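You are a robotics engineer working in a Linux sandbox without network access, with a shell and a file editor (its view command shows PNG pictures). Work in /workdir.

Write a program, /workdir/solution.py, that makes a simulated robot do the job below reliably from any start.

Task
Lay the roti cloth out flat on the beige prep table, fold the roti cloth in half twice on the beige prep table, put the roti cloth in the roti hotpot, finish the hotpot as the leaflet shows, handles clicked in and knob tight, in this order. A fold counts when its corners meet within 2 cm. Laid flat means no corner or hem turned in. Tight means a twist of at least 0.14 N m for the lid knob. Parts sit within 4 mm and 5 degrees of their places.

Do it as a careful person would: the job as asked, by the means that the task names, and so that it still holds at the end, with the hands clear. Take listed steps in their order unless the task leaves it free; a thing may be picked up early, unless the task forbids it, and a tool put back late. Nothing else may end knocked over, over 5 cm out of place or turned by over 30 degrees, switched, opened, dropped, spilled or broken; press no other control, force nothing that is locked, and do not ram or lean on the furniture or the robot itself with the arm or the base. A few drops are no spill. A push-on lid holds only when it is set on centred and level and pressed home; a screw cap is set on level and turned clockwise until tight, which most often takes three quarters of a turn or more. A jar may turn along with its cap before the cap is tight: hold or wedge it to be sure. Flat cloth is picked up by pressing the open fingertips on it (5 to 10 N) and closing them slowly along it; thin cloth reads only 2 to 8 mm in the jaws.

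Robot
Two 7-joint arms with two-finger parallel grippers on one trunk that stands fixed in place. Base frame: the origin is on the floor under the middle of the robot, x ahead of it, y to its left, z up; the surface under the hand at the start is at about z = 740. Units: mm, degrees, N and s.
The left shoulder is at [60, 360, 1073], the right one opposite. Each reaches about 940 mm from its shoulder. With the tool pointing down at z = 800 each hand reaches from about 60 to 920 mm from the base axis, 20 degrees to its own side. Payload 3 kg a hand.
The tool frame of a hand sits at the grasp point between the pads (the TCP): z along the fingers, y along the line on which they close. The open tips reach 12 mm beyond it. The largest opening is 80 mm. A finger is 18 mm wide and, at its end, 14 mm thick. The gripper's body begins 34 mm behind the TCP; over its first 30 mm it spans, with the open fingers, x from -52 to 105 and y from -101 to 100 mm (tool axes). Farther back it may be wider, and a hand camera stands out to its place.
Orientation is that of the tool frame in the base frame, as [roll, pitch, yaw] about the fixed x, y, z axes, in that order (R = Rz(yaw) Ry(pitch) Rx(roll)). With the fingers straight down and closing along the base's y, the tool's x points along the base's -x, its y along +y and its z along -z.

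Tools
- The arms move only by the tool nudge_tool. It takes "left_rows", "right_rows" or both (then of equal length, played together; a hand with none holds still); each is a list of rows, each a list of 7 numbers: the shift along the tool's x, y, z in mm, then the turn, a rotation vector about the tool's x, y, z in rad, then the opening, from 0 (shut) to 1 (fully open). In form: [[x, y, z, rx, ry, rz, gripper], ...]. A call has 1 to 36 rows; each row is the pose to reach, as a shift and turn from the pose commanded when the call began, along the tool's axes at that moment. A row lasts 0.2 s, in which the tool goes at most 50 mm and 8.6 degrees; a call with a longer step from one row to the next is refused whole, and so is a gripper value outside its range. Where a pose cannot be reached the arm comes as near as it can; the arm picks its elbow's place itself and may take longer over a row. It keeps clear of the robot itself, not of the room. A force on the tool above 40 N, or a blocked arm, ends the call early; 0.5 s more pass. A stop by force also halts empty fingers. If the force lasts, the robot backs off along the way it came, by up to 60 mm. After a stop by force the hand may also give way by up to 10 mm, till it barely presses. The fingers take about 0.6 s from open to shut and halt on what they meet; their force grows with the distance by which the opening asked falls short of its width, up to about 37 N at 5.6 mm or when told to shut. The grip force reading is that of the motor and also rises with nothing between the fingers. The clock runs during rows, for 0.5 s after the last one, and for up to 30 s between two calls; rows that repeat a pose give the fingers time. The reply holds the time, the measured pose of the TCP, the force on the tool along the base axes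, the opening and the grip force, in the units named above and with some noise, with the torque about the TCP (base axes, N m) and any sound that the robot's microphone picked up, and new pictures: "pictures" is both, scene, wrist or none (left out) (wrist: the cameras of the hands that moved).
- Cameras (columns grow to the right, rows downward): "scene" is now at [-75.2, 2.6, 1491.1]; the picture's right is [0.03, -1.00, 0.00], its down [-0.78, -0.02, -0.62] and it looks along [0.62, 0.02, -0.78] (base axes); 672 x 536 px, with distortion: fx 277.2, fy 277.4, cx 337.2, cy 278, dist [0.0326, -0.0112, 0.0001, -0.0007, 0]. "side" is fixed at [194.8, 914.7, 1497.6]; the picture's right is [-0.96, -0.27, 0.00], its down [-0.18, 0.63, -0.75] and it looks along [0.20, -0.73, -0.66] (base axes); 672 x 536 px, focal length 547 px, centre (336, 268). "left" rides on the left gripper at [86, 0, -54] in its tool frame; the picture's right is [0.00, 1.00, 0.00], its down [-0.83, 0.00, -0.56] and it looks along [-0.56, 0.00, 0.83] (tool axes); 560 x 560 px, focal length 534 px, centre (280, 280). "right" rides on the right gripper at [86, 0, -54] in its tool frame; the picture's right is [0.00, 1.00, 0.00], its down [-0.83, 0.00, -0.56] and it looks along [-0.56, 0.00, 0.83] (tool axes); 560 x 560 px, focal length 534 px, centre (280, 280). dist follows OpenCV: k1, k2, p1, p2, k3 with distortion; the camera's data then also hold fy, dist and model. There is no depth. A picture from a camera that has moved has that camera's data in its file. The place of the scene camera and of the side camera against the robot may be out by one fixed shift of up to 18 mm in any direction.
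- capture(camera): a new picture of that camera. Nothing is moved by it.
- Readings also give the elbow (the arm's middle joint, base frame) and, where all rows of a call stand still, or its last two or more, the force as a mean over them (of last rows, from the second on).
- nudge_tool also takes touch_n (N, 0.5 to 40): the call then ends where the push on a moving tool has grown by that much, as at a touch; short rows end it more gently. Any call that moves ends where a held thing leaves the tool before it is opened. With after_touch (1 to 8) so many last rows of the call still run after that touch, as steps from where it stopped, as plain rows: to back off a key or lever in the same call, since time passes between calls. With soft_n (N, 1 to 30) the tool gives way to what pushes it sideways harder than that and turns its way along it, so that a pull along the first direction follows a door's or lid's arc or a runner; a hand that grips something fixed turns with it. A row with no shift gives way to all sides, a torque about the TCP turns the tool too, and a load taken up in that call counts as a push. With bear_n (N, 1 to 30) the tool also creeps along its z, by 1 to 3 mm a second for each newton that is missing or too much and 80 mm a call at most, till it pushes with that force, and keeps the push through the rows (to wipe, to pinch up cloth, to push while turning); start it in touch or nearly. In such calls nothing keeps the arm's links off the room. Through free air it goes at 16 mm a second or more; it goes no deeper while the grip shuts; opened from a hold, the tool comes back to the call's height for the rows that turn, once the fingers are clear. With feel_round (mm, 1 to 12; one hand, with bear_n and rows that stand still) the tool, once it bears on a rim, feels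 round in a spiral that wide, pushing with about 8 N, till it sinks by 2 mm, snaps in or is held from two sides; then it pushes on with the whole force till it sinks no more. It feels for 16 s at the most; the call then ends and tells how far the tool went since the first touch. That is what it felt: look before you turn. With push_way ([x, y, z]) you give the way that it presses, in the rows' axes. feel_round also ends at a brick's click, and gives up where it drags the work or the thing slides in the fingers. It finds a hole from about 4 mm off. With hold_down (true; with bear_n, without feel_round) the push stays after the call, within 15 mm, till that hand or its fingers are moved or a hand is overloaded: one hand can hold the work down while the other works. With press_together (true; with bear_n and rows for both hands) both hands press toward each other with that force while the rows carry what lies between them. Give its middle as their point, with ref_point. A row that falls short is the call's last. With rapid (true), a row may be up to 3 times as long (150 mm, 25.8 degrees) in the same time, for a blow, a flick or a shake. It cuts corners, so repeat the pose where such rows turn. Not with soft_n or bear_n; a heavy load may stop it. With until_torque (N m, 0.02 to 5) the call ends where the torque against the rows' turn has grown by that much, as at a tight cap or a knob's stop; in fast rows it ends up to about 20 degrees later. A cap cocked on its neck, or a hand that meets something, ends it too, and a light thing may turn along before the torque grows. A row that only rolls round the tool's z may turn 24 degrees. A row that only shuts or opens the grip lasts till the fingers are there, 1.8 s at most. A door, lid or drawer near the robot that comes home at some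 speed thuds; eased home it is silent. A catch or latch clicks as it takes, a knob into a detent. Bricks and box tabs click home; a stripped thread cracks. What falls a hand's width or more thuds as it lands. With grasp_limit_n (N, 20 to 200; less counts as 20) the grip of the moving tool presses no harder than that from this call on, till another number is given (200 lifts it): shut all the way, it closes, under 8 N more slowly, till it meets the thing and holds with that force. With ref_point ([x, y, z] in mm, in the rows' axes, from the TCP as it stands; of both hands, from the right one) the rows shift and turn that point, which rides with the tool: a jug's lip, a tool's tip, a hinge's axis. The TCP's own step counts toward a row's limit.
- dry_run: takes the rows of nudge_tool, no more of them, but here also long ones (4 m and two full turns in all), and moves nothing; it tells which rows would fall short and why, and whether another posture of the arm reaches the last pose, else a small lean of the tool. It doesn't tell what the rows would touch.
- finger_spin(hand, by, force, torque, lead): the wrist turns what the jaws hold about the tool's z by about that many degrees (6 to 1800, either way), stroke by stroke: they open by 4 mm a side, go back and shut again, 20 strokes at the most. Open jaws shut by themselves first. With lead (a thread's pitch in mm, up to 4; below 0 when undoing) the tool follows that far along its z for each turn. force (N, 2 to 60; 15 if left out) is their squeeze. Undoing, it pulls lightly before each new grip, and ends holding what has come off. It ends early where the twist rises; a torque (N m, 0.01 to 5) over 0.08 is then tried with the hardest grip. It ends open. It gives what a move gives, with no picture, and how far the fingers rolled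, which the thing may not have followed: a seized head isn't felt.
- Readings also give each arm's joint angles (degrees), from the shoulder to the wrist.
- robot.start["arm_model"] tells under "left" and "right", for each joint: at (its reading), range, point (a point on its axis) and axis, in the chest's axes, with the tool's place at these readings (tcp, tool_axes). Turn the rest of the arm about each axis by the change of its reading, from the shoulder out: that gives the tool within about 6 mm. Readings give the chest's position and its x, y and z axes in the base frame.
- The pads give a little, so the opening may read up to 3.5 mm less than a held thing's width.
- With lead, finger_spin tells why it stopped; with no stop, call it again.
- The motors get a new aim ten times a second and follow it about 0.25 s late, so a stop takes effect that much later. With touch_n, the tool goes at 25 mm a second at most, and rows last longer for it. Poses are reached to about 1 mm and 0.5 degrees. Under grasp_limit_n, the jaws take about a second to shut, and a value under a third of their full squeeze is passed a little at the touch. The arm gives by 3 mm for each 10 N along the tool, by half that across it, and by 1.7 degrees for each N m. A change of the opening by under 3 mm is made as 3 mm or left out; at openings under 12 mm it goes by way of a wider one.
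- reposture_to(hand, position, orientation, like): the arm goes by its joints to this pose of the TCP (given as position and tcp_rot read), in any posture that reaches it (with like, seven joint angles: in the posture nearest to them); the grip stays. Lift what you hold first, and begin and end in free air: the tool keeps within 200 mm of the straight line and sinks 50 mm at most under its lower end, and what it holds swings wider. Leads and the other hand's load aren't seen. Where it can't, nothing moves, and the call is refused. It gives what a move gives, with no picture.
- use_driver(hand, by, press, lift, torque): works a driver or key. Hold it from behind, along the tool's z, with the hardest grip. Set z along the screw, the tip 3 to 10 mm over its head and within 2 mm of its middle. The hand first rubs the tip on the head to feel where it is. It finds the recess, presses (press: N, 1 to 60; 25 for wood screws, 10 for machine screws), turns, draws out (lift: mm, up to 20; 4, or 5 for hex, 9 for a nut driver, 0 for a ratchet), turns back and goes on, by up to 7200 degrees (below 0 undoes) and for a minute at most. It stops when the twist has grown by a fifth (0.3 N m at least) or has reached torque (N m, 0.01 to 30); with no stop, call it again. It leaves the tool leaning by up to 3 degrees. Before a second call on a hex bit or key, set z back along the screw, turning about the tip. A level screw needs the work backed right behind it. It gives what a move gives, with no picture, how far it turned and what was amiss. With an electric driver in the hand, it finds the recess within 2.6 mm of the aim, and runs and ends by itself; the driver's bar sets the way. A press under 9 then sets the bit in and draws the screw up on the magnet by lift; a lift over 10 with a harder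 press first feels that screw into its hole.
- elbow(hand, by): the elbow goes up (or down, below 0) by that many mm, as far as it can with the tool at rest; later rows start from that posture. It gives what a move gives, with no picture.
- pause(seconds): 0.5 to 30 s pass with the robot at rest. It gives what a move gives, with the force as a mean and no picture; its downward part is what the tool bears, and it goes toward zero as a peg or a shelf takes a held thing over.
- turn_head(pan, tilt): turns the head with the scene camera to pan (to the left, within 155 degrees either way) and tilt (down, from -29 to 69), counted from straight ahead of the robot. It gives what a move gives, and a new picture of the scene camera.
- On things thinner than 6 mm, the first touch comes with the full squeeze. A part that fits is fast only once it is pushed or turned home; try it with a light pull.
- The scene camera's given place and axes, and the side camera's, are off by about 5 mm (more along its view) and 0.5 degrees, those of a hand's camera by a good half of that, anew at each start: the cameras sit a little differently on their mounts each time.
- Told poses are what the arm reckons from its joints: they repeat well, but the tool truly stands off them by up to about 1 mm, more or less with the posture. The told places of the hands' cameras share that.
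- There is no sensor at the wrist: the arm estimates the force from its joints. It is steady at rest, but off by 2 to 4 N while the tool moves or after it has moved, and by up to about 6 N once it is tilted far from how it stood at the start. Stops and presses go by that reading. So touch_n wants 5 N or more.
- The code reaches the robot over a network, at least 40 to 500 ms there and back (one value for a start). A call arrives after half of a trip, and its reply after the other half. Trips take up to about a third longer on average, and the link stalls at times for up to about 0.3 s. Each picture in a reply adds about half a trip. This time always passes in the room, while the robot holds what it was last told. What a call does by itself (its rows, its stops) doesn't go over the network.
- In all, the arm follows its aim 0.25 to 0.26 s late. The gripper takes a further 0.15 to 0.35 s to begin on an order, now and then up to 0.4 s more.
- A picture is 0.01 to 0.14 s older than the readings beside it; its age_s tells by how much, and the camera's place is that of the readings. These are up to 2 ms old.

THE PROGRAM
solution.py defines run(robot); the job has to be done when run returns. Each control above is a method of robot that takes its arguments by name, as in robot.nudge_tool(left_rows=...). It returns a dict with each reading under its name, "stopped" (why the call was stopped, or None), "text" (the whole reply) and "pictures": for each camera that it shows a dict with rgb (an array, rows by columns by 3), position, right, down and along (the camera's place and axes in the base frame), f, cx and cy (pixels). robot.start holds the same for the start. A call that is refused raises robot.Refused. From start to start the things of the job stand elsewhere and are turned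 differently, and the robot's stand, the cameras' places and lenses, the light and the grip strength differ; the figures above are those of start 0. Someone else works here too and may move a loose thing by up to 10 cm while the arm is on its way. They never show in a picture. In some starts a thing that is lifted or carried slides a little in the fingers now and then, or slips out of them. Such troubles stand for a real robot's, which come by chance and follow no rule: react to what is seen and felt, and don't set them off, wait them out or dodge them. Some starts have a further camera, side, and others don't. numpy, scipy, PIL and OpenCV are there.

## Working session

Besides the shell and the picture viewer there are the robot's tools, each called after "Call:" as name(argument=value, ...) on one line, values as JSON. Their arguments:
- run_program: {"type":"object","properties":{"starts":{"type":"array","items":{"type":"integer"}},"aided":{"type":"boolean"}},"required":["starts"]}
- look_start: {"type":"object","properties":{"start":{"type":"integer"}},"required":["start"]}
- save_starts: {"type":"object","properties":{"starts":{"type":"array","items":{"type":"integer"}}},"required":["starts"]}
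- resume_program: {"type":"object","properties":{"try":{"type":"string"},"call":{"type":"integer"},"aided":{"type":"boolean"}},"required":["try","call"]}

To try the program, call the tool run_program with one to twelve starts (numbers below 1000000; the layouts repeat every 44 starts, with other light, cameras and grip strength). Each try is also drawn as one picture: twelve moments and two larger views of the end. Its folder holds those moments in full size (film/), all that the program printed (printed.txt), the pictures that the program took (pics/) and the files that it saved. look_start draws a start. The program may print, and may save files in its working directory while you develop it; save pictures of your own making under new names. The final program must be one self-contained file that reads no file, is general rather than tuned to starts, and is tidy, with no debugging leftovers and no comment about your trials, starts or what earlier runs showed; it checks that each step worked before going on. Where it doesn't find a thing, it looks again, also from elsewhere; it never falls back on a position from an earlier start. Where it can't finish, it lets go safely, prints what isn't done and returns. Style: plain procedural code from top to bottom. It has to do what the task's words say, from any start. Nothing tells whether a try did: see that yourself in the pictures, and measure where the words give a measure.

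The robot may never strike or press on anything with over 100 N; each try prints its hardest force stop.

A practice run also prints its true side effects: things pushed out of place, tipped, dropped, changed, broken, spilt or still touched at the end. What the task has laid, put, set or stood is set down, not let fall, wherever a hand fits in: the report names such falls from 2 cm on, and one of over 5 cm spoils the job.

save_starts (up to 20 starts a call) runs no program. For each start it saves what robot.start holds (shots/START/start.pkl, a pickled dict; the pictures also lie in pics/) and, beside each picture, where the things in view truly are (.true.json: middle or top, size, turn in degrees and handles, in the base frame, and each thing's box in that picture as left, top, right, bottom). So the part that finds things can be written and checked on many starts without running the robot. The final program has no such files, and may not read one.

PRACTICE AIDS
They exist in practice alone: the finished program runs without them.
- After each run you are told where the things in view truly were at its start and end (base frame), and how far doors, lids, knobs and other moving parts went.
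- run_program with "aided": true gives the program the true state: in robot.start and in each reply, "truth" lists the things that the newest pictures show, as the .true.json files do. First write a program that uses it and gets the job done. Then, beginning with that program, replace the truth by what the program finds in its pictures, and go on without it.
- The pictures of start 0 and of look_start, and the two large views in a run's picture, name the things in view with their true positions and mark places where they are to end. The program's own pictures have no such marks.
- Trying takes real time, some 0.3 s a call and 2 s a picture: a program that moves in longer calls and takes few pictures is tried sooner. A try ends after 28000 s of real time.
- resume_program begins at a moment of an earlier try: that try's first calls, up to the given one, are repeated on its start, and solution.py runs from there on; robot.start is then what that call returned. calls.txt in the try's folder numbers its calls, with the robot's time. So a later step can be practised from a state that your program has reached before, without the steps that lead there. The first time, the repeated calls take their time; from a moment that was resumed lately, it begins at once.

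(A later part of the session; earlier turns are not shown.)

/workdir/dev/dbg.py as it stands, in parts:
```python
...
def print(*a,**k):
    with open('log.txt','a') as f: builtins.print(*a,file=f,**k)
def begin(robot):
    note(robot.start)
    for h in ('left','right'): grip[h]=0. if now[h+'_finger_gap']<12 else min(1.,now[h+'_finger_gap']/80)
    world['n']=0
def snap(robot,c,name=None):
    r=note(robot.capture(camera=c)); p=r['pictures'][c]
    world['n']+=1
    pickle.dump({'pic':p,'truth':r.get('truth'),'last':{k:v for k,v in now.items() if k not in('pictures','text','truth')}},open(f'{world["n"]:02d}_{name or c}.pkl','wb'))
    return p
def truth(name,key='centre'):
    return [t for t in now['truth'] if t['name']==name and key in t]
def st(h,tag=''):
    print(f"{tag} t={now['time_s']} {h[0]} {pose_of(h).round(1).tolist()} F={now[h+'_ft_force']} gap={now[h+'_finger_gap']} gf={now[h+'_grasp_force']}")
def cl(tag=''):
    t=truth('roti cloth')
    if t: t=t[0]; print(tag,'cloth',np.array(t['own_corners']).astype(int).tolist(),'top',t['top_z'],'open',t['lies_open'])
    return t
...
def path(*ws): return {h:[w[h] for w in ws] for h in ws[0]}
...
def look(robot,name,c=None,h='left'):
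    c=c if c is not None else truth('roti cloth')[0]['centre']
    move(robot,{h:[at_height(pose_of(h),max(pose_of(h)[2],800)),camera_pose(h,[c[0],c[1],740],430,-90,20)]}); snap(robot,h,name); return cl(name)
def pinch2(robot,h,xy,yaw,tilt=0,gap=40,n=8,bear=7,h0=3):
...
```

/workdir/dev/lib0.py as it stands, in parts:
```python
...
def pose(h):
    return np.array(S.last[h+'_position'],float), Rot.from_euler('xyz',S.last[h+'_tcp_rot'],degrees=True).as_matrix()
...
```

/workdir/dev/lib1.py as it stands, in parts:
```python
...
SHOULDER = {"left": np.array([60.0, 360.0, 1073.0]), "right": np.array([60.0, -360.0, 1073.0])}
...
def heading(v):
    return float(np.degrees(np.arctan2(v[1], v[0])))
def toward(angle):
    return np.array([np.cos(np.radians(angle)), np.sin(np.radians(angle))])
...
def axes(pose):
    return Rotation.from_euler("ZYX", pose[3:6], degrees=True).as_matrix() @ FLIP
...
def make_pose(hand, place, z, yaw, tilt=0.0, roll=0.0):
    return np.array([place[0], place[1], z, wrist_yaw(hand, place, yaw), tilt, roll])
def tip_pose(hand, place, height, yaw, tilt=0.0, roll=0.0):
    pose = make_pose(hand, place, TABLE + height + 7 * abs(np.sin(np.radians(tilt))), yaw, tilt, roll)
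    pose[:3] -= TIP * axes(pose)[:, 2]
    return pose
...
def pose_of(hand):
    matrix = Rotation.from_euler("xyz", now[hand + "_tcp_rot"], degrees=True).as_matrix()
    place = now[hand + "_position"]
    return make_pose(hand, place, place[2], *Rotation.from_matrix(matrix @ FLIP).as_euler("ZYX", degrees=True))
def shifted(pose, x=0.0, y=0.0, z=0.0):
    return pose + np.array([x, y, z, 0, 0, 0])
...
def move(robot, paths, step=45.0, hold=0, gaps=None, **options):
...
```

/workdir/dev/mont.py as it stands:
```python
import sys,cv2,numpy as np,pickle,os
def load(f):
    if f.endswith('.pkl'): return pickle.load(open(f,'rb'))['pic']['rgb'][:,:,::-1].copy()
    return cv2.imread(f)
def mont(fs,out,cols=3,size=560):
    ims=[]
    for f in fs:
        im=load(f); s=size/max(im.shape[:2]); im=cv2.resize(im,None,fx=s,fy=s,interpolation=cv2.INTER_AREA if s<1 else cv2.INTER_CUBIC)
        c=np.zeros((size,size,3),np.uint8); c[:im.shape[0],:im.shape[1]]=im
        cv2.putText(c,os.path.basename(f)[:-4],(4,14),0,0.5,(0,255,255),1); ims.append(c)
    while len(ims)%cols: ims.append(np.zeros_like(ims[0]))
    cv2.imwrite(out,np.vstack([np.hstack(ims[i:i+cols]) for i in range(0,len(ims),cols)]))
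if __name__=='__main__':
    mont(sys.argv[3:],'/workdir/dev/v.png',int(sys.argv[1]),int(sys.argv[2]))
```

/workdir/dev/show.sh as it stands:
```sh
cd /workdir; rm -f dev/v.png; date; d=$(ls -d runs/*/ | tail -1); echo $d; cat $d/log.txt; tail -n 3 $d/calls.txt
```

Call:
resume_program(try="runs/020_start7", call=35, aided=true)

```text
start 7: the program ran to its end; ended at 241 s after 48 calls; force stops 4, the hardest at 40 N; side effects: none; picture: runs/021_start7/film.png
truly, at the start (base frame, mm): roti cloth middle [613.0, 219.0, 751.0], its own corners [[511.0, 190.0, 741.0], [590.0, 274.0, 741.0], [706.0, 339.0, 741.0], [706.0, 157.0, 741.0]], 36% lying open; beige prep table top [745.0, -80.0, 740.0], turned -90.0 degrees; roti hotpot top [547.0, -14.0, 752.0], turned -6.0 degrees; roti hotpot middle [547.0, -14.0, 775.0], turned -6.0 degrees; hotpot lid middle [605.0, -573.0, 758.0], turned 43.0 degrees; lid knob middle [469.0, -280.0, 758.0], turned -89.0 degrees; hotpot handle middle [517.0, -279.0, 778.0], turned -89.0 degrees; hotpot handle middle [581.0, -278.0, 778.0], turned -89.0 degrees; handle tray middle [529.0, -279.0, 750.0], turned -89.0 degrees; hotpot leaflet middle [853.0, 91.0, 873.0], turned -98.0 degrees
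truly, at the end (base frame, mm): roti cloth middle [551.0, 422.0, 743.0], its own corners [[625.0, 281.0, 753.0], [426.0, 293.0, 746.0], [433.0, 561.0, 749.0], [631.0, 547.0, 741.0]], 81% lying open; beige prep table top [745.0, -80.0, 740.0], turned -90.0 degrees; roti hotpot top [547.0, -19.0, 752.0], turned -7.0 degrees; roti hotpot middle [547.0, -19.0, 775.0], turned -7.0 degrees; hotpot lid middle [605.0, -573.0, 758.0], turned 43.0 degrees; lid knob middle [469.0, -280.0, 758.0], turned -89.0 degrees; hotpot handle middle [517.0, -279.0, 778.0], turned -89.0 degrees; hotpot handle middle [581.0, -278.0, 778.0], turned -89.0 degrees; handle tray middle [529.0, -279.0, 750.0], turned -89.0 degrees
```

```bash
cd /workdir; . dev/show.sh; python dev/vis.py 4 175 1.2 $d/*_l?.pkl; cp dev/v.png dev/v2.png; python dev/mont.py 4 420 $d/*_p?.pkl; python -c "
import cv2,numpy as np
cv2.imwrite('dev/v.png',np.vstack([cv2.imread('dev/v.png'),cv2.imread('dev/v2.png')]))"
```

```text
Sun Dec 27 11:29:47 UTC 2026
runs/021_start7/
0 (28, 28) perp 36 6
pinched 3.3s t=109.6 l [495.2, 541.5, 753.6, -45.2, -0.2, 0.3] F=[0.0, 0.0, 7.5] gap=2.0 gf=37.7
stopped: stopped in row 2 (left hand): the force on the tool passed its limit at 40 N (the readings are from after the stop); the commanded pose is now the measured one
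 t=111.2 l [494.7, 541.1, 753.8, -45.2, 0.1, 0.0] F=[1.3, 1.2, 4.0] gap=2.0 gf=37.3
unpinched 8.6s t=119.8 l [495.1, 541.2, 753.7, -45.2, 0.0, 0.0] F=[1.8, 0.7, 5.8] gap=42.0 gf=0.0
1 (28, 28) along 36 6
pinched 4.0s t=126.0 l [498.7, 318.1, 753.7, -44.9, -0.1, 0.0] F=[2.1, -0.8, 8.3] gap=1.7 gf=37.9
 t=127.3 l [498.2, 317.9, 753.8, -44.9, 0.1, -0.1] F=[-1.1, -0.1, 4.3] gap=1.7 gf=38.1
unpinched 8.3s t=135.6 l [498.0, 317.9, 753.8, -45.0, 0.0, -0.1] F=[1.2, -1.4, 6.6] gap=42.0 gf=0.0
l1 cloth [[679, 287, 754], [463, 295, 741], [465, 567, 746], [664, 551, 741]] top 768.0 open 0.82
2 (27, 18) x 30 6
pinched 3.5s t=144.8 l [492.5, 550.8, 753.8, -90.2, 0.3, 0.2] F=[-0.3, -0.1, 7.4] gap=1.4 gf=37.4
stopped: stopped in row 2 (left hand): the force on the tool passed its limit at 40 N (the readings are from after the stop); the commanded pose is now the measured one
 t=146.3 l [491.7, 550.4, 754.2, -90.3, 0.2, -0.1] F=[0.2, -2.8, 2.9] gap=1.4 gf=38.2
unpinched 7.9s t=154.2 l [492.1, 550.3, 753.8, -90.3, 0.5, 0.5] F=[-0.1, -1.1, 6.4] gap=35.8 gf=0.1
3 (15, 22) x 44 8
pinched 14.3s t=170.8 l [478.1, 316.6, 753.9, -90.0, -0.2, -0.4] F=[1.5, -1.3, 5.8] gap=1.4 gf=37.9
 t=172.1 l [477.2, 317.1, 754.5, -89.9, -0.2, -0.3] F=[-0.8, -0.2, 12.9] gap=1.4 gf=38.0
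unpinched 3.4s t=175.5 l [477.3, 316.4, 754.7, -89.7, -0.1, -0.5] F=[-1.3, 0.4, 7.0] gap=49.8 gf=0.1
l3 cloth [[661, 287, 753], [474, 303, 741], [452, 557, 746], [652, 554, 741]] top 767.0 open 0.79
4 (20, 20) along 50 8
pinched 4.6s t=188.1 l [472.6, 536.3, 753.6, 45.2, -0.3, 0.0] F=[0.4, 0.6, 6.6] gap=1.7 gf=37.9
 t=189.4 l [472.3, 536.0, 753.8, 45.2, -0.3, 0.0] F=[0.5, -0.8, 2.8] gap=1.7 gf=38.0
unpinched 3.5s t=192.9 l [472.3, 536.3, 753.6, 45.2, -0.2, 0.1] F=[1.1, 0.0, 6.4] gap=56.3 gf=0.1
5 (20, 34) y 36 6
pinched 3.0s t=198.3 l [493.7, 337.0, 753.7, -0.0, -0.3, -0.3] F=[-0.1, -0.1, 4.9] gap=1.7 gf=38.1
stopped: stopped in row 2 (left hand): the force on the tool passed its limit at 40 N (the readings are from after the stop); the commanded pose is now the measured one
 t=199.9 l [493.6, 336.8, 754.3, -0.1, -0.2, -0.3] F=[1.1, -0.4, 2.7] gap=1.7 gf=37.7
unpinched 3.5s t=203.4 l [493.3, 336.2, 753.6, -0.0, -0.3, -0.2] F=[-0.5, -0.3, 6.2] gap=41.4 gf=0.0
l5 cloth [[624, 281, 753], [439, 295, 748], [433, 558, 749], [634, 546, 741]] top 767.0 open 0.78
6 (30, 30) perp 36 2
pinched 3.1s t=213.4 l [462.6, 528.5, 753.7, -44.9, 0.0, 0.2] F=[-0.7, -1.5, 6.3] gap=1.7 gf=32.8
stopped: stopped in row 2 (left hand): the force on the tool passed its limit at 40 N (the readings are from after the stop); the commanded pose is now the measured one
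 t=214.9 l [462.9, 528.9, 753.7, -44.9, 0.1, 0.1] F=[2.0, 0.6, 8.0] gap=1.7 gf=32.6
unpinched 8.5s t=223.4 l [462.7, 529.0, 753.8, -44.9, 0.1, -0.0] F=[2.3, 0.2, 5.6] gap=42.0 gf=0.0
7 (22, 22) perp 24 6
pinched 3.7s t=230.6 l [460.6, 317.2, 753.7, 45.0, 0.2, 0.1] F=[1.5, 0.3, 5.6] gap=0.0 gf=29.2
 t=231.9 l [460.7, 316.8, 753.9, 45.0, 0.3, 0.2] F=[0.2, -2.1, 2.9] gap=0.0 gf=28.9
unpinched 4.0s t=235.9 l [460.7, 317.4, 753.6, 45.0, 0.1, 0.0] F=[0.7, -1.6, 7.3] gap=30.2 gf=0.1
l7 cloth [[625, 281, 753], [426, 293, 746], [433, 561, 749], [631, 547, 741]] top 767.0 open 0.81
81 235.9 s nudge_tool
82 241.0 s nudge_tool
83 241.1 s capture
```

View /workdir/dev/v.png

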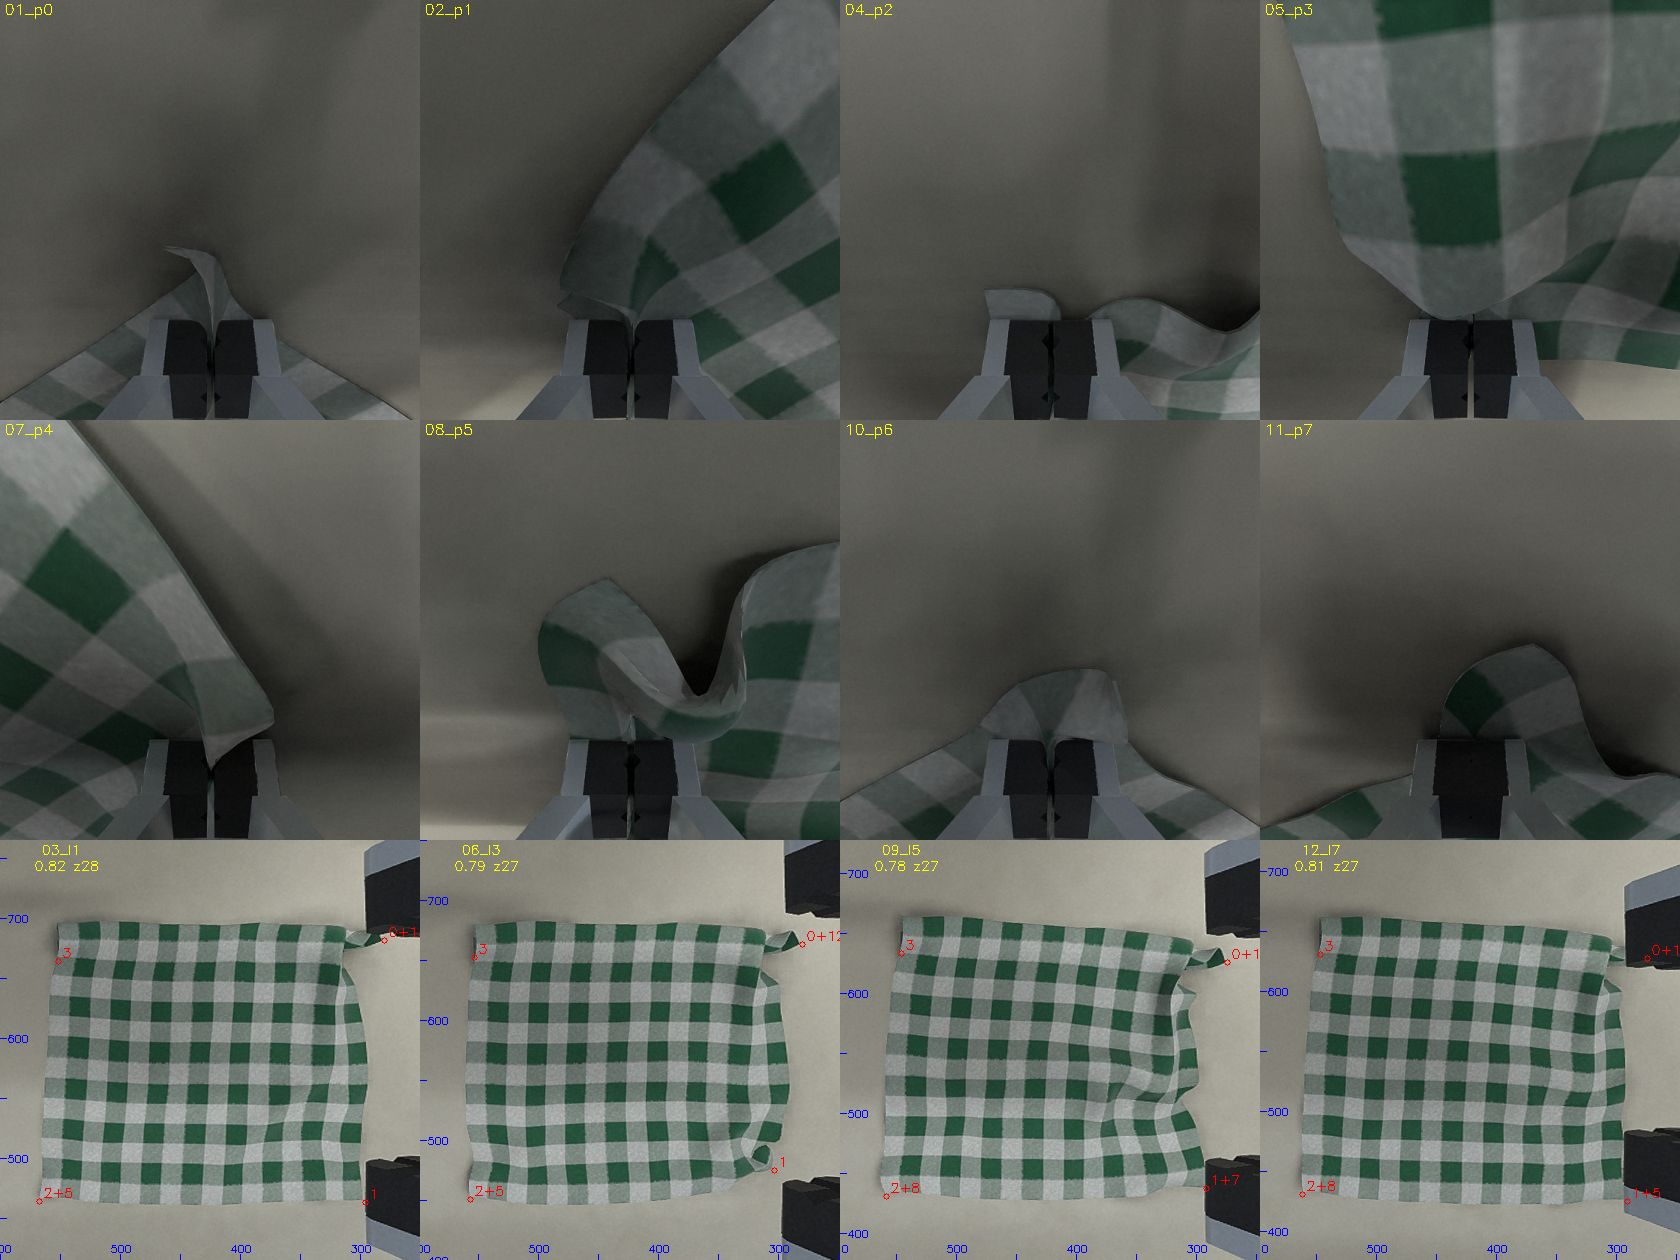

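```bash
cd /workdir; cat > dev/e13.py <<'EOF'
def run(robot):
    begin(robot)
    h='left'
    c=truth('roti cloth')[0]
    key=tuple(int(v) for v in c['centre'][:2])
    diag,way,rev={(552,181):(-128,'along',0),(505,249):(-135,'along',1),(613,219):(-108,'perp',1),(398,225):(-128,'along',1),(548,149):(-135,'perp',1),(416,126):(-160,'along',0)}[key]
    print(key,diag,way,rev)
    C=np.array(c['own_corners'][2][:2])
    yaw=diag+90 if way=='along' else diag
    pinch2(robot,h,C+toward(diag)*40,yaw,gap=38,n=6)
    # body side heading 'diag' is turned to -90 (body toward the pot) for forward, lay runs along +x
    p=pose_of(h)
    body=-180 if not rev else 0
    yw=yaw+body-diag
    if way=='perp': yw=-0
    x0=400
    move(robot,{h:[shifted(p,z=60,y=20),make_pose(h,[p[0]-40,420],1130,p[3]),make_pose(h,[x0,450],1150,yw)]},step=35,hold=4); st(h)
    snap(robot,'scene','hang'); cl('hang')
    move(robot,{h:[make_pose(h,[x0,450],1110,yw),make_pose(h,[x0+120,450],1050,yw),make_pose(h,[x0+300,450],830,yw),make_pose(h,[x0+370,450],765,yw)]},step=25); st(h)
    move(robot,{h:[pose_of(h)]},gaps={h:50},hold=3)
    look(robot,'laid',[600,450])
EOF
cat dev/lib1.py dev/dbg.py dev/e13.py > solution.py
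```

```text
(no output)
```

Call:
run_program(starts=[4,5,6,7,8,10], aided=true)

```text
start 4: the program ran to its end; ended at 23 s after 8 calls; force stops 0; side effects: none; picture: runs/022_start4/film.png
truly, at the start (base frame, mm): roti cloth middle [416.0, 126.0, 751.0], its own corners [[334.0, 155.0, 741.0], [404.0, 191.0, 741.0], [571.0, 117.0, 741.0], [396.0, 52.0, 741.0]], 37% lying open; beige prep table top [645.0, -180.0, 740.0], turned -90.0 degrees; roti hotpot top [454.0, -100.0, 752.0], turned 91.0 degrees; roti hotpot middle [454.0, -100.0, 775.0], turned 91.0 degrees; hotpot lid middle [473.0, -692.0, 758.0], turned 85.0 degrees; lid knob middle [384.0, -369.0, 758.0], turned -72.0 degrees; hotpot handle middle [430.0, -354.0, 778.0], turned -72.0 degrees; hotpot handle middle [491.0, -335.0, 778.0], turned -72.0 degrees; handle tray middle [442.0, -351.0, 750.0], turned -72.0 degrees; hotpot leaflet middle [803.0, -31.0, 873.0], turned -76.0 degrees; mould tray middle [900.0, 50.0, 1463.0], turned -90.0 degrees
truly, at the end (base frame, mm): roti cloth middle [418.0, 128.0, 751.0], its own corners [[334.0, 155.0, 741.0], [403.0, 195.0, 741.0], [568.0, 105.0, 741.0], [397.0, 54.0, 741.0]], 40% lying open; beige prep table top [645.0, -180.0, 740.0], turned -90.0 degrees; roti hotpot top [454.0, -100.0, 752.0], turned 91.0 degrees; roti hotpot middle [454.0, -100.0, 775.0], turned 91.0 degrees; hotpot lid middle [473.0, -692.0, 758.0], turned 85.0 degrees; lid knob middle [384.0, -369.0, 758.0], turned -72.0 degrees; hotpot handle middle [430.0, -354.0, 778.0], turned -72.0 degrees; hotpot handle middle [491.0, -335.0, 778.0], turned -72.0 degrees; handle tray middle [442.0, -351.0, 750.0], turned -72.0 degrees; hotpot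 leaflet middle [803.0, -31.0, 873.0], turned -76.0 degrees

start 5: the program ran to its end; ended at 24 s after 8 calls; force stops 0; side effects: none; picture: runs/022_start5/film.png
truly, at the start (base frame, mm): roti cloth middle [552.0, 181.0, 753.0], its own corners [[446.0, 172.0, 741.0], [514.0, 250.0, 741.0], [675.0, 265.0, 741.0], [617.0, 69.0, 741.0]], 39% lying open; beige prep table top [645.0, -130.0, 740.0], turned -90.0 degrees; roti hotpot top [472.0, -30.0, 752.0], turned -146.0 degrees; roti hotpot middle [472.0, -30.0, 775.0], turned -146.0 degrees; hotpot lid middle [459.0, -643.0, 758.0], turned -175.0 degrees; lid knob middle [399.0, -344.0, 758.0], turned -97.0 degrees; hotpot handle middle [446.0, -349.0, 778.0], turned -97.0 degrees; hotpot handle middle [510.0, -356.0, 778.0], turned -97.0 degrees; handle tray middle [458.0, -350.0, 750.0], turned -97.0 degrees; hotpot leaflet middle [804.0, 44.0, 873.0], turned -90.0 degrees
truly, at the end (base frame, mm): roti cloth middle [562.0, 186.0, 751.0], its own corners [[445.0, 171.0, 741.0], [513.0, 251.0, 741.0], [684.0, 270.0, 741.0], [637.0, 72.0, 741.0]], 42% lying open; beige prep table top [645.0, -130.0, 740.0], turned -90.0 degrees; roti hotpot top [472.0, -30.0, 752.0], turned -146.0 degrees; roti hotpot middle [472.0, -30.0, 775.0], turned -146.0 degrees; hotpot lid middle [459.0, -643.0, 758.0], turned -175.0 degrees; lid knob middle [399.0, -344.0, 758.0], turned -97.0 degrees; hotpot handle middle [446.0, -349.0, 778.0], turned -97.0 degrees; hotpot handle middle [510.0, -356.0, 778.0], turned -97.0 degrees; handle tray middle [458.0, -350.0, 750.0], turned -97.0 degrees; hotpot leaflet middle [804.0, 44.0, 873.0], turned -90.0 degrees

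start 6: the program ran to its end; ended at 29 s after 8 calls; force stops 0; side effects: none; picture: runs/022_start6/film.png
truly, at the start (base frame, mm): roti cloth middle [505.0, 249.0, 751.0], its own corners [[406.0, 242.0, 741.0], [497.0, 288.0, 741.0], [640.0, 293.0, 741.0], [596.0, 192.0, 747.0]], 31% lying open; beige prep table top [645.0, -30.0, 740.0], turned -90.0 degrees; roti hotpot top [486.0, 68.0, 752.0], turned 100.0 degrees; roti hotpot middle [486.0, 68.0, 775.0], turned 100.0 degrees; hotpot lid middle [400.0, -535.0, 758.0], turned -125.0 degrees; lid knob middle [343.0, -213.0, 758.0], turned -96.0 degrees; hotpot handle middle [391.0, -218.0, 778.0], turned -96.0 degrees; hotpot handle middle [454.0, -225.0, 778.0], turned -96.0 degrees; handle tray middle [403.0, -219.0, 750.0], turned -96.0 degrees; hotpot leaflet middle [809.0, 116.0, 873.0], turned -83.0 degrees
truly, at the end (base frame, mm): roti cloth middle [515.0, 254.0, 751.0], its own corners [[419.0, 238.0, 741.0], [497.0, 288.0, 741.0], [646.0, 306.0, 741.0], [615.0, 206.0, 747.0]], 32% lying open; beige prep table top [645.0, -30.0, 740.0], turned -90.0 degrees; roti hotpot top [486.0, 68.0, 752.0], turned 100.0 degrees; roti hotpot middle [486.0, 68.0, 775.0], turned 100.0 degrees; hotpot lid middle [400.0, -535.0, 758.0], turned -125.0 degrees; lid knob middle [343.0, -213.0, 758.0], turned -96.0 degrees; hotpot handle middle [391.0, -218.0, 778.0], turned -96.0 degrees; hotpot handle middle [454.0, -225.0, 778.0], turned -96.0 degrees; handle tray middle [403.0, -219.0, 750.0], turned -96.0 degrees

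start 7: the program ran to its end; ended at 26 s after 8 calls; force stops 0; side effects: none; picture: runs/022_start7/film.png
truly, at the start (base frame, mm): roti cloth middle [613.0, 219.0, 751.0], its own corners [[511.0, 190.0, 741.0], [590.0, 274.0, 741.0], [706.0, 339.0, 741.0], [706.0, 157.0, 741.0]], 36% lying open; beige prep table top [745.0, -80.0, 740.0], turned -90.0 degrees; roti hotpot top [547.0, -14.0, 752.0], turned -6.0 degrees; roti hotpot middle [547.0, -14.0, 775.0], turned -6.0 degrees; hotpot lid middle [605.0, -573.0, 758.0], turned 43.0 degrees; lid knob middle [469.0, -280.0, 758.0], turned -89.0 degrees; hotpot handle middle [517.0, -279.0, 778.0], turned -89.0 degrees; hotpot handle middle [581.0, -278.0, 778.0], turned -89.0 degrees; handle tray middle [529.0, -279.0, 750.0], turned -89.0 degrees; hotpot leaflet middle [853.0, 91.0, 873.0], turned -98.0 degrees
truly, at the end (base frame, mm): roti cloth middle [667.0, 430.0, 750.0], its own corners [[515.0, 364.0, 741.0], [648.0, 481.0, 742.0], [732.0, 450.0, 752.0], [670.0, 501.0, 741.0]], 35% lying open; beige prep table top [745.0, -80.0, 740.0], turned -90.0 degrees; roti hotpot top [547.0, -14.0, 752.0], turned -6.0 degrees; roti hotpot middle [547.0, -14.0, 775.0], turned -6.0 degrees; hotpot lid middle [605.0, -573.0, 758.0], turned 43.0 degrees; lid knob middle [469.0, -280.0, 758.0], turned -89.0 degrees; hotpot handle middle [517.0, -279.0, 778.0], turned -89.0 degrees; hotpot handle middle [581.0, -278.0, 778.0], turned -89.0 degrees; handle tray middle [529.0, -279.0, 750.0], turned -89.0 degrees

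start 8: the program ran to its end; ended at 29 s after 8 calls; force stops 0; side effects: none; picture: runs/022_start8/film.png
truly, at the start (base frame, mm): roti cloth middle [398.0, 225.0, 752.0], its own corners [[312.0, 236.0, 741.0], [356.0, 271.0, 770.0], [520.0, 300.0, 741.0], [416.0, 121.0, 741.0]], 35% lying open; beige prep table top [645.0, -80.0, 740.0], turned -90.0 degrees; roti hotpot top [469.0, 8.0, 752.0], turned 131.0 degrees; roti hotpot middle [469.0, 8.0, 775.0], turned 131.0 degrees; hotpot lid middle [517.0, -590.0, 758.0], turned 147.0 degrees; lid knob middle [382.0, -284.0, 758.0], turned -97.0 degrees; hotpot handle middle [430.0, -290.0, 778.0], turned -97.0 degrees; hotpot handle middle [493.0, -297.0, 778.0], turned -97.0 degrees; handle tray middle [442.0, -291.0, 750.0], turned -97.0 degrees; hotpot leaflet middle [806.0, 83.0, 873.0], turned -94.0 degrees
truly, at the end (base frame, mm): roti cloth middle [401.0, 226.0, 752.0], its own corners [[312.0, 236.0, 741.0], [356.0, 273.0, 770.0], [516.0, 295.0, 741.0], [415.0, 121.0, 741.0]], 36% lying open; beige prep table top [645.0, -80.0, 740.0], turned -90.0 degrees; roti hotpot top [469.0, 8.0, 752.0], turned 131.0 degrees; roti hotpot middle [469.0, 8.0, 775.0], turned 131.0 degrees; hotpot lid middle [517.0, -590.0, 758.0], turned 147.0 degrees; lid knob middle [382.0, -284.0, 758.0], turned -97.0 degrees; hotpot handle middle [430.0, -290.0, 778.0], turned -97.0 degrees; hotpot handle middle [493.0, -297.0, 778.0], turned -97.0 degrees; handle tray middle [442.0, -291.0, 750.0], turned -97.0 degrees

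start 10: the program ran to its end; ended at 30 s after 9 calls; force stops 0; side effects: none; picture: runs/022_start10/film.png
truly, at the start (base frame, mm): roti cloth middle [548.0, 149.0, 754.0], its own corners [[430.0, 142.0, 741.0], [539.0, 191.0, 741.0], [687.0, 211.0, 741.0], [540.0, 94.0, 741.0]], 36% lying open; beige prep table top [695.0, -130.0, 740.0], turned -90.0 degrees; roti hotpot top [540.0, -53.0, 752.0], turned -99.0 degrees; roti hotpot middle [540.0, -53.0, 775.0], turned -99.0 degrees; hotpot lid middle [486.0, -624.0, 758.0], turned 178.0 degrees; lid knob middle [412.0, -356.0, 758.0], turned -87.0 degrees; hotpot handle middle [460.0, -353.0, 778.0], turned -87.0 degrees; hotpot handle middle [523.0, -350.0, 778.0], turned -87.0 degrees; handle tray middle [472.0, -352.0, 750.0], turned -87.0 degrees
truly, at the end (base frame, mm): roti cloth middle [670.0, 422.0, 752.0], its own corners [[567.0, 301.0, 741.0], [643.0, 464.0, 741.0], [729.0, 475.0, 764.0], [642.0, 467.0, 742.0]], 34% lying open; beige prep table top [695.0, -130.0, 740.0], turned -90.0 degrees; roti hotpot top [540.0, -53.0, 752.0], turned -99.0 degrees; roti hotpot middle [540.0, -53.0, 775.0], turned -99.0 degrees; hotpot lid middle [486.0, -624.0, 758.0], turned 178.0 degrees; lid knob middle [412.0, -356.0, 758.0], turned -87.0 degrees; hotpot handle middle [460.0, -353.0, 778.0], turned -87.0 degrees; hotpot handle middle [523.0, -350.0, 778.0], turned -87.0 degrees; handle tray middle [472.0, -352.0, 750.0], turned -87.0 degrees
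```

```bash
cd /workdir; cat runs/022*/log.txt; python dev/vis.py 3 230 1.1 runs/022*/02_laid.pkl
```

```text
(548, 149) -135 perp 1
pinched 4.6s t=9.8 l [659.3, 182.3, 752.9, -135.0, 0.1, 0.3] F=[-2.4, 1.6, 7.9] gap=1.9 gf=33.8
 t=18.7 l [400.9, 449.5, 1148.4, 0.1, 0.1, 0.4] F=[1.0, -1.0, -1.9] gap=1.9 gf=34.4
hang cloth [[408, 380, 810], [398, 487, 919], [365, 461, 1145], [399, 488, 917]] top 1148.0 open 0.13
 t=24.4 l [768.9, 447.1, 763.9, -0.0, 0.2, -0.1] F=[0.1, -0.6, 1.2] gap=1.9 gf=34.4
laid cloth [[567, 301, 741], [643, 464, 741], [729, 475, 764], [642, 467, 742]] top 776.0 open 0.34
(416, 126) -160 along 0
pinched 4.1s t=7.3 l [534.8, 102.7, 753.2, -69.9, -0.2, 0.1] F=[3.9, -0.4, 6.5] gap=0.0 gf=25.8
 t=12.5 l [400.2, 449.5, 1147.0, -89.8, 0.1, -0.2] F=[2.9, 0.4, -1.7] gap=0.0 gf=25.7
hang cloth [[334, 155, 741], [403, 195, 741], [568, 105, 741], [397, 54, 741]] top 784.0 open 0.4
 t=18.1 l [770.2, 448.7, 765.5, -90.3, 0.0, 0.0] F=[0.6, -0.1, -1.8] gap=0.0 gf=25.7
laid cloth [[334, 155, 741], [403, 195, 741], [568, 105, 741], [397, 54, 741]] top 784.0 open 0.4
(552, 181) -128 along 0
pinched 3.3s t=6.1 l [651.0, 232.6, 753.8, -38.3, -0.5, -0.1] F=[-0.3, -0.4, 7.4] gap=0.0 gf=22.0
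 t=11.9 l [400.6, 446.6, 1149.0, -89.7, 0.4, -0.2] F=[1.5, -0.8, 0.9] gap=0.0 gf=21.6
hang cloth [[445, 171, 741], [513, 251, 741], [684, 270, 741], [637, 72, 741]] top 782.0 open 0.42
 t=18.4 l [768.7, 450.1, 764.3, -90.3, -0.1, -0.4] F=[1.6, -0.1, 1.1] gap=0.0 gf=21.7
laid cloth [[445, 171, 741], [513, 251, 741], [684, 270, 741], [637, 72, 741]] top 782.0 open 0.42
(505, 249) -135 along 1
pinched 3.8s t=7.0 l [611.8, 263.5, 754.0, -45.1, -0.4, 0.1] F=[-1.2, 0.3, 7.5] gap=0.0 gf=28.4
 t=14.9 l [401.8, 448.7, 1148.0, 89.9, 0.0, 0.6] F=[-1.1, 0.5, 0.1] gap=0.0 gf=28.6
hang cloth [[419, 238, 741], [497, 288, 741], [646, 306, 741], [615, 206, 747]] top 789.0 open 0.32
 t=20.8 l [770.9, 452.9, 767.0, 90.3, -0.2, 0.0] F=[-1.3, -0.1, -0.1] gap=0.0 gf=28.5
laid cloth [[419, 238, 741], [497, 288, 741], [646, 306, 741], [615, 206, 747]] top 789.0 open 0.32
(613, 219) -108 perp 1
pinched 2.8s t=7.3 l [694.0, 300.8, 754.1, -108.0, 0.1, 0.1] F=[1.0, 1.2, 5.6] gap=2.0 gf=38.0
 t=14.4 l [400.4, 450.2, 1148.3, 0.1, 0.2, -0.2] F=[3.1, 0.1, 1.9] gap=2.0 gf=38.1
hang cloth [[381, 388, 810], [441, 489, 912], [361, 448, 1148], [396, 490, 917]] top 1148.0 open 0.13
 t=20.3 l [770.9, 450.4, 765.2, -0.0, -0.1, 0.3] F=[0.4, 1.4, 2.6] gap=2.0 gf=38.1
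laid cloth [[515, 364, 741], [648, 481, 742], [732, 450, 752], [670, 501, 741]] top 781.0 open 0.35
(398, 225) -128 along 1
pinched 4.7s t=7.3 l [496.4, 268.3, 753.7, -38.0, -0.3, 0.2] F=[-1.8, 0.5, 8.6] gap=0.0 gf=27.4
 t=14.9 l [401.4, 449.9, 1147.9, 89.9, -0.1, 0.2] F=[1.2, -0.5, 0.6] gap=0.0 gf=27.7
hang cloth [[312, 236, 741], [356, 273, 770], [516, 295, 741], [415, 121, 741]] top 782.0 open 0.36
 t=20.8 l [769.1, 450.2, 764.0, 89.9, -0.1, 0.3] F=[-1.0, 0.1, 1.0] gap=0.0 gf=27.4
laid cloth [[312, 236, 741], [356, 273, 770], [516, 295, 741], [415, 121, 741]] top 782.0 open 0.36
```

View /workdir/dev/v.png

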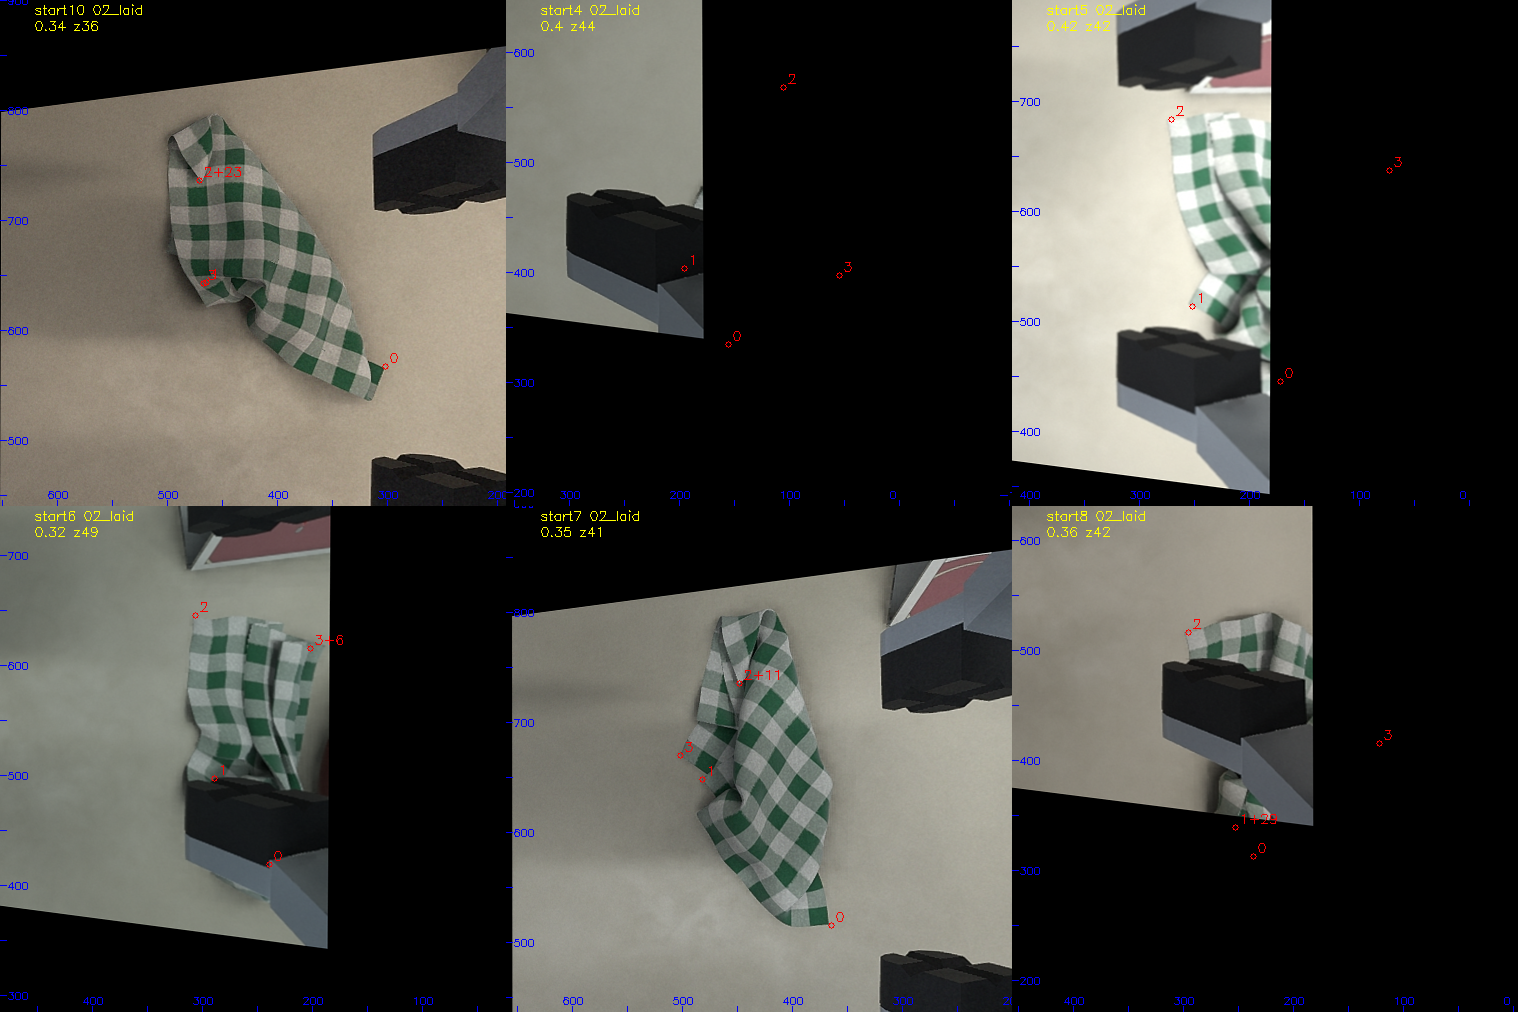

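```bash
cd /workdir; cat >> dev/dbg.py <<'EOF'
def stretch_of(h,pose):
    q=pose[:3]-207*axes(pose)[:,2]-SHOULDER[h]; z=axes(pose)[:,2]; along=q@z
    return np.hypot(np.linalg.norm(q-along*z)-88,along)
def leaning(h,xy,height,yaw,least=0):
    for lean in range(int(least),60,3):
        a=np.radians(heading(SHOULDER[h][:2]-xy[:2])-yaw)
        p=tip_pose(h,xy,height,yaw,lean*np.cos(a),-lean*np.sin(a))
        if stretch_of(h,p)<700: break
    return p
def pinch3(robot,h,xy,yaw,tilt=0,gap=44,n=8,bear=9):
    for k in range(3):
        if pinch2(robot,h,xy,yaw,tilt,gap+8*k,n+2*k,bear)>0.8: return True
        move(robot,{h:[shifted(pose_of(h),z=20)]})
    return False
EOF
cat > dev/e14.py <<'EOF'
def run(robot):
    begin(robot)
    c=truth('roti cloth')[0]
    move(robot,{'left':[make_pose('left',[500,560],850,-90)],'right':[make_pose('right',[450,100],950,260)]})
    pinch3(robot,'right',np.array(c['own_corners'][1][:2])+[32,20],270,tilt=12)
    snap(robot,'right','pinched'); c=cl()
    pinch3(robot,'left',np.array(c['own_corners'][2][:2])+[32,-20],-90)
    snap(robot,'left','pinched')
    def both(x,h,span=232,y=240): return {'right':leaning('right',np.array([x,y]),h,270,12),'left':tip_pose('left',[x,y+span],h,-90,0)}
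    move(robot,path({h:shifted(pose_of(h),z=30) for h in ('left','right')},both(560,200,226),both(690,290,230)),step=35,hold=4); st('left'); st('right')
    snap(robot,'side','hang');cl('hang')
    move(robot,path(both(690,250),both(600,205),both(430,40),both(375,10)),step=25); st('left'); st('right')
    move(robot,path(both(375,6)),gaps={'left':60,'right':60},hold=4)
    move(robot,path(both(375,70)))
    move(robot,{'right':[make_pose('right',[400,0],950,260,0)]})
    look(robot,'laid',[500,360])
EOF
cat dev/lib1.py dev/dbg.py dev/e14.py > solution.py
```

```text
(no output)
```

Call:
resume_program(try="runs/020_start7", call=35, aided=true)

```text
start 7: the program ran to its end; ended at 141 s after 18 calls; force stops 1, the hardest at 40 N; side effects: none; picture: runs/023_start7/film.png
truly, at the start (base frame, mm): roti cloth middle [613.0, 219.0, 751.0], its own corners [[511.0, 190.0, 741.0], [590.0, 274.0, 741.0], [706.0, 339.0, 741.0], [706.0, 157.0, 741.0]], 36% lying open; beige prep table top [745.0, -80.0, 740.0], turned -90.0 degrees; roti hotpot top [547.0, -14.0, 752.0], turned -6.0 degrees; roti hotpot middle [547.0, -14.0, 775.0], turned -6.0 degrees; hotpot lid middle [605.0, -573.0, 758.0], turned 43.0 degrees; lid knob middle [469.0, -280.0, 758.0], turned -89.0 degrees; hotpot handle middle [517.0, -279.0, 778.0], turned -89.0 degrees; hotpot handle middle [581.0, -278.0, 778.0], turned -89.0 degrees; handle tray middle [529.0, -279.0, 750.0], turned -89.0 degrees; hotpot leaflet middle [853.0, 91.0, 873.0], turned -98.0 degrees
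truly, at the end (base frame, mm): roti cloth middle [436.0, 343.0, 742.0], its own corners [[532.0, 197.0, 741.0], [361.0, 223.0, 741.0], [338.0, 480.0, 706.0], [526.0, 466.0, 741.0]], 74% lying open; roti hotpot top [547.0, -19.0, 752.0], turned -7.0 degrees; roti hotpot middle [547.0, -19.0, 775.0], turned -7.0 degrees; hotpot lid middle [605.0, -573.0, 758.0], turned 43.0 degrees; lid knob middle [469.0, -280.0, 758.0], turned -89.0 degrees; hotpot handle middle [517.0, -279.0, 778.0], turned -89.0 degrees; hotpot handle middle [581.0, -278.0, 778.0], turned -89.0 degrees; handle tray middle [529.0, -279.0, 750.0], turned -89.0 degrees
```

```bash
cd /workdir; . dev/show.sh; python dev/vis.py 1 190 1.27 $d/*laid.pkl; cp dev/v.png dev/v2.png; python dev/mont.py 4 482 $d/0[1-3]*.pkl dev/v2.png
```

```text
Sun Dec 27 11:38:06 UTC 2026
runs/023_start7/
pinched 3.7s t=111.4 r [504.5, 308.2, 753.8, 270.0, 12.2, 0.1] F=[-0.8, -1.5, 9.4] gap=2.0 gf=37.9
 cloth [[675, 284, 753], [491, 291, 740], [462, 565, 741], [665, 550, 741]] top 768.0 open 0.78
pinched 4.8s t=118.5 l [494.7, 545.4, 753.7, -89.8, -0.2, 0.1] F=[2.2, -1.6, 8.7] gap=2.0 gf=38.0
left off by 115.2 [597.5, 464.2, 973.5, -90.0, -0.1, -0.3] [690.0, 470.0, 1042.0, -90.0, 0.0, 0.0] ['right hand out of reach, approached as far as the arm can: row 1 (row 1: the arm is stretched; short by 3.0 mm and 7.0 degrees)']
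right off by 123.9 [585.8, 237.6, 969.4, 180.7, 12.1, 11.6] [685.6, 236.1, 1042.9, -90.0, 20.7, 21.7] ['right hand out of reach, approached as far as the arm can: row 1 (row 1: the arm is stretched; short by 3.0 mm and 7.0 degrees)']
 t=124.8 l [597.5, 464.2, 973.5, -90.0, -0.1, -0.3] F=[1.2, -7.4, 0.5] gap=2.0 gf=38.4
 t=124.8 r [585.8, 237.6, 969.4, 180.7, 12.1, 11.6] F=[-0.3, 6.1, -0.5] gap=2.2 gf=38.0
hang cloth [[591, 207, 746], [572, 236, 938], [595, 483, 943], [594, 473, 742]] top 977.0 open 0.11
right off by 55.2 [338.7, 195.3, 766.0, 281.7, 11.7, 6.1] [373.8, 237.8, 763.0, 270.0, 10.6, 5.6] []
left off by 32.4 [347.2, 456.0, 766.6, -90.8, -0.7, -0.7] [375.0, 472.0, 762.0, -90.0, 0.0, 0.0] []
 t=133.3 l [347.2, 456.0, 766.6, -90.8, -0.7, -0.7] F=[1.1, -37.8, 2.5] gap=2.0 gf=37.9
 t=133.3 r [338.7, 195.3, 766.0, 281.7, 11.7, 6.1] F=[2.2, 35.6, 1.6] gap=2.0 gf=38.1
stopped: stopped in row 4 (right hand): the force on the tool passed its limit at 40 N (the readings are from after the stop); the commanded pose is now the measured one
laid cloth [[532, 197, 741], [361, 223, 741], [338, 480, 706], [526, 466, 741]] top 758.0 open 0.74
51 138.1 s nudge_tool
52 140.5 s nudge_tool
53 140.8 s capture
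```

View /workdir/dev/v.png

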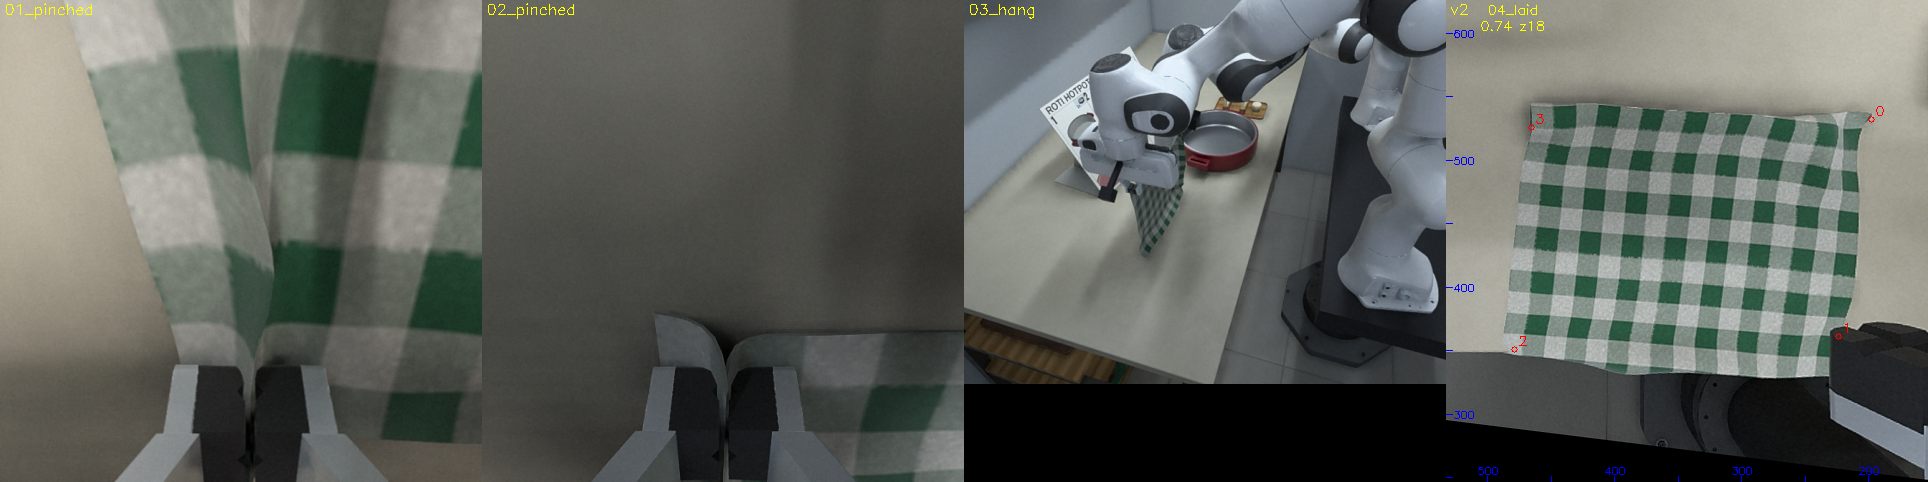

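```bash
cd /workdir; cat >> dev/dbg.py <<'EOF'
def ryaw(xy,want=270): return min(want,heading(np.array(xy[:2])-SHOULDER['right'][:2])+202)
EOF
cat > dev/e14.py <<'EOF'
def run(robot):
    begin(robot)
    c=truth('roti cloth')[0]
    move(robot,{'left':[make_pose('left',[500,560],850,-90)],'right':[make_pose('right',[450,100],950,245)]})
    A=np.array(c['own_corners'][1][:2])+[32,20]
    pinch3(robot,'right',A,ryaw(A),tilt=12)
    snap(robot,'right','pinched'); c=cl()
    pinch3(robot,'left',np.array(c['own_corners'][2][:2])+[32,-20],-90)
    snap(robot,'left','pinched')
    def both(x,h,span=228,y=240): return {'right':leaning('right',np.array([x,y]),h,ryaw([x,y]),12),'left':tip_pose('left',[x,y+span],h,-90,0)}
    move(robot,path({h:shifted(pose_of(h),z=30) for h in ('left','right')},both(560,200,224),both(700,300,226)),step=35,hold=4); st('left'); st('right')
    snap(robot,'side','hang');cl('hang')
    move(robot,path(both(700,250),both(610,205),both(450,40),both(395,10)),step=25); st('left'); st('right')
    move(robot,path(both(395,6)),gaps={'left':60,'right':60},hold=4)
    move(robot,path(both(395,70)))
    move(robot,{'right':[make_pose('right',[400,0],950,235,0)]})
    look(robot,'laid',[500,360])
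EOF
cat dev/lib1.py dev/dbg.py dev/e14.py > solution.py
```

```text
(no output)
```

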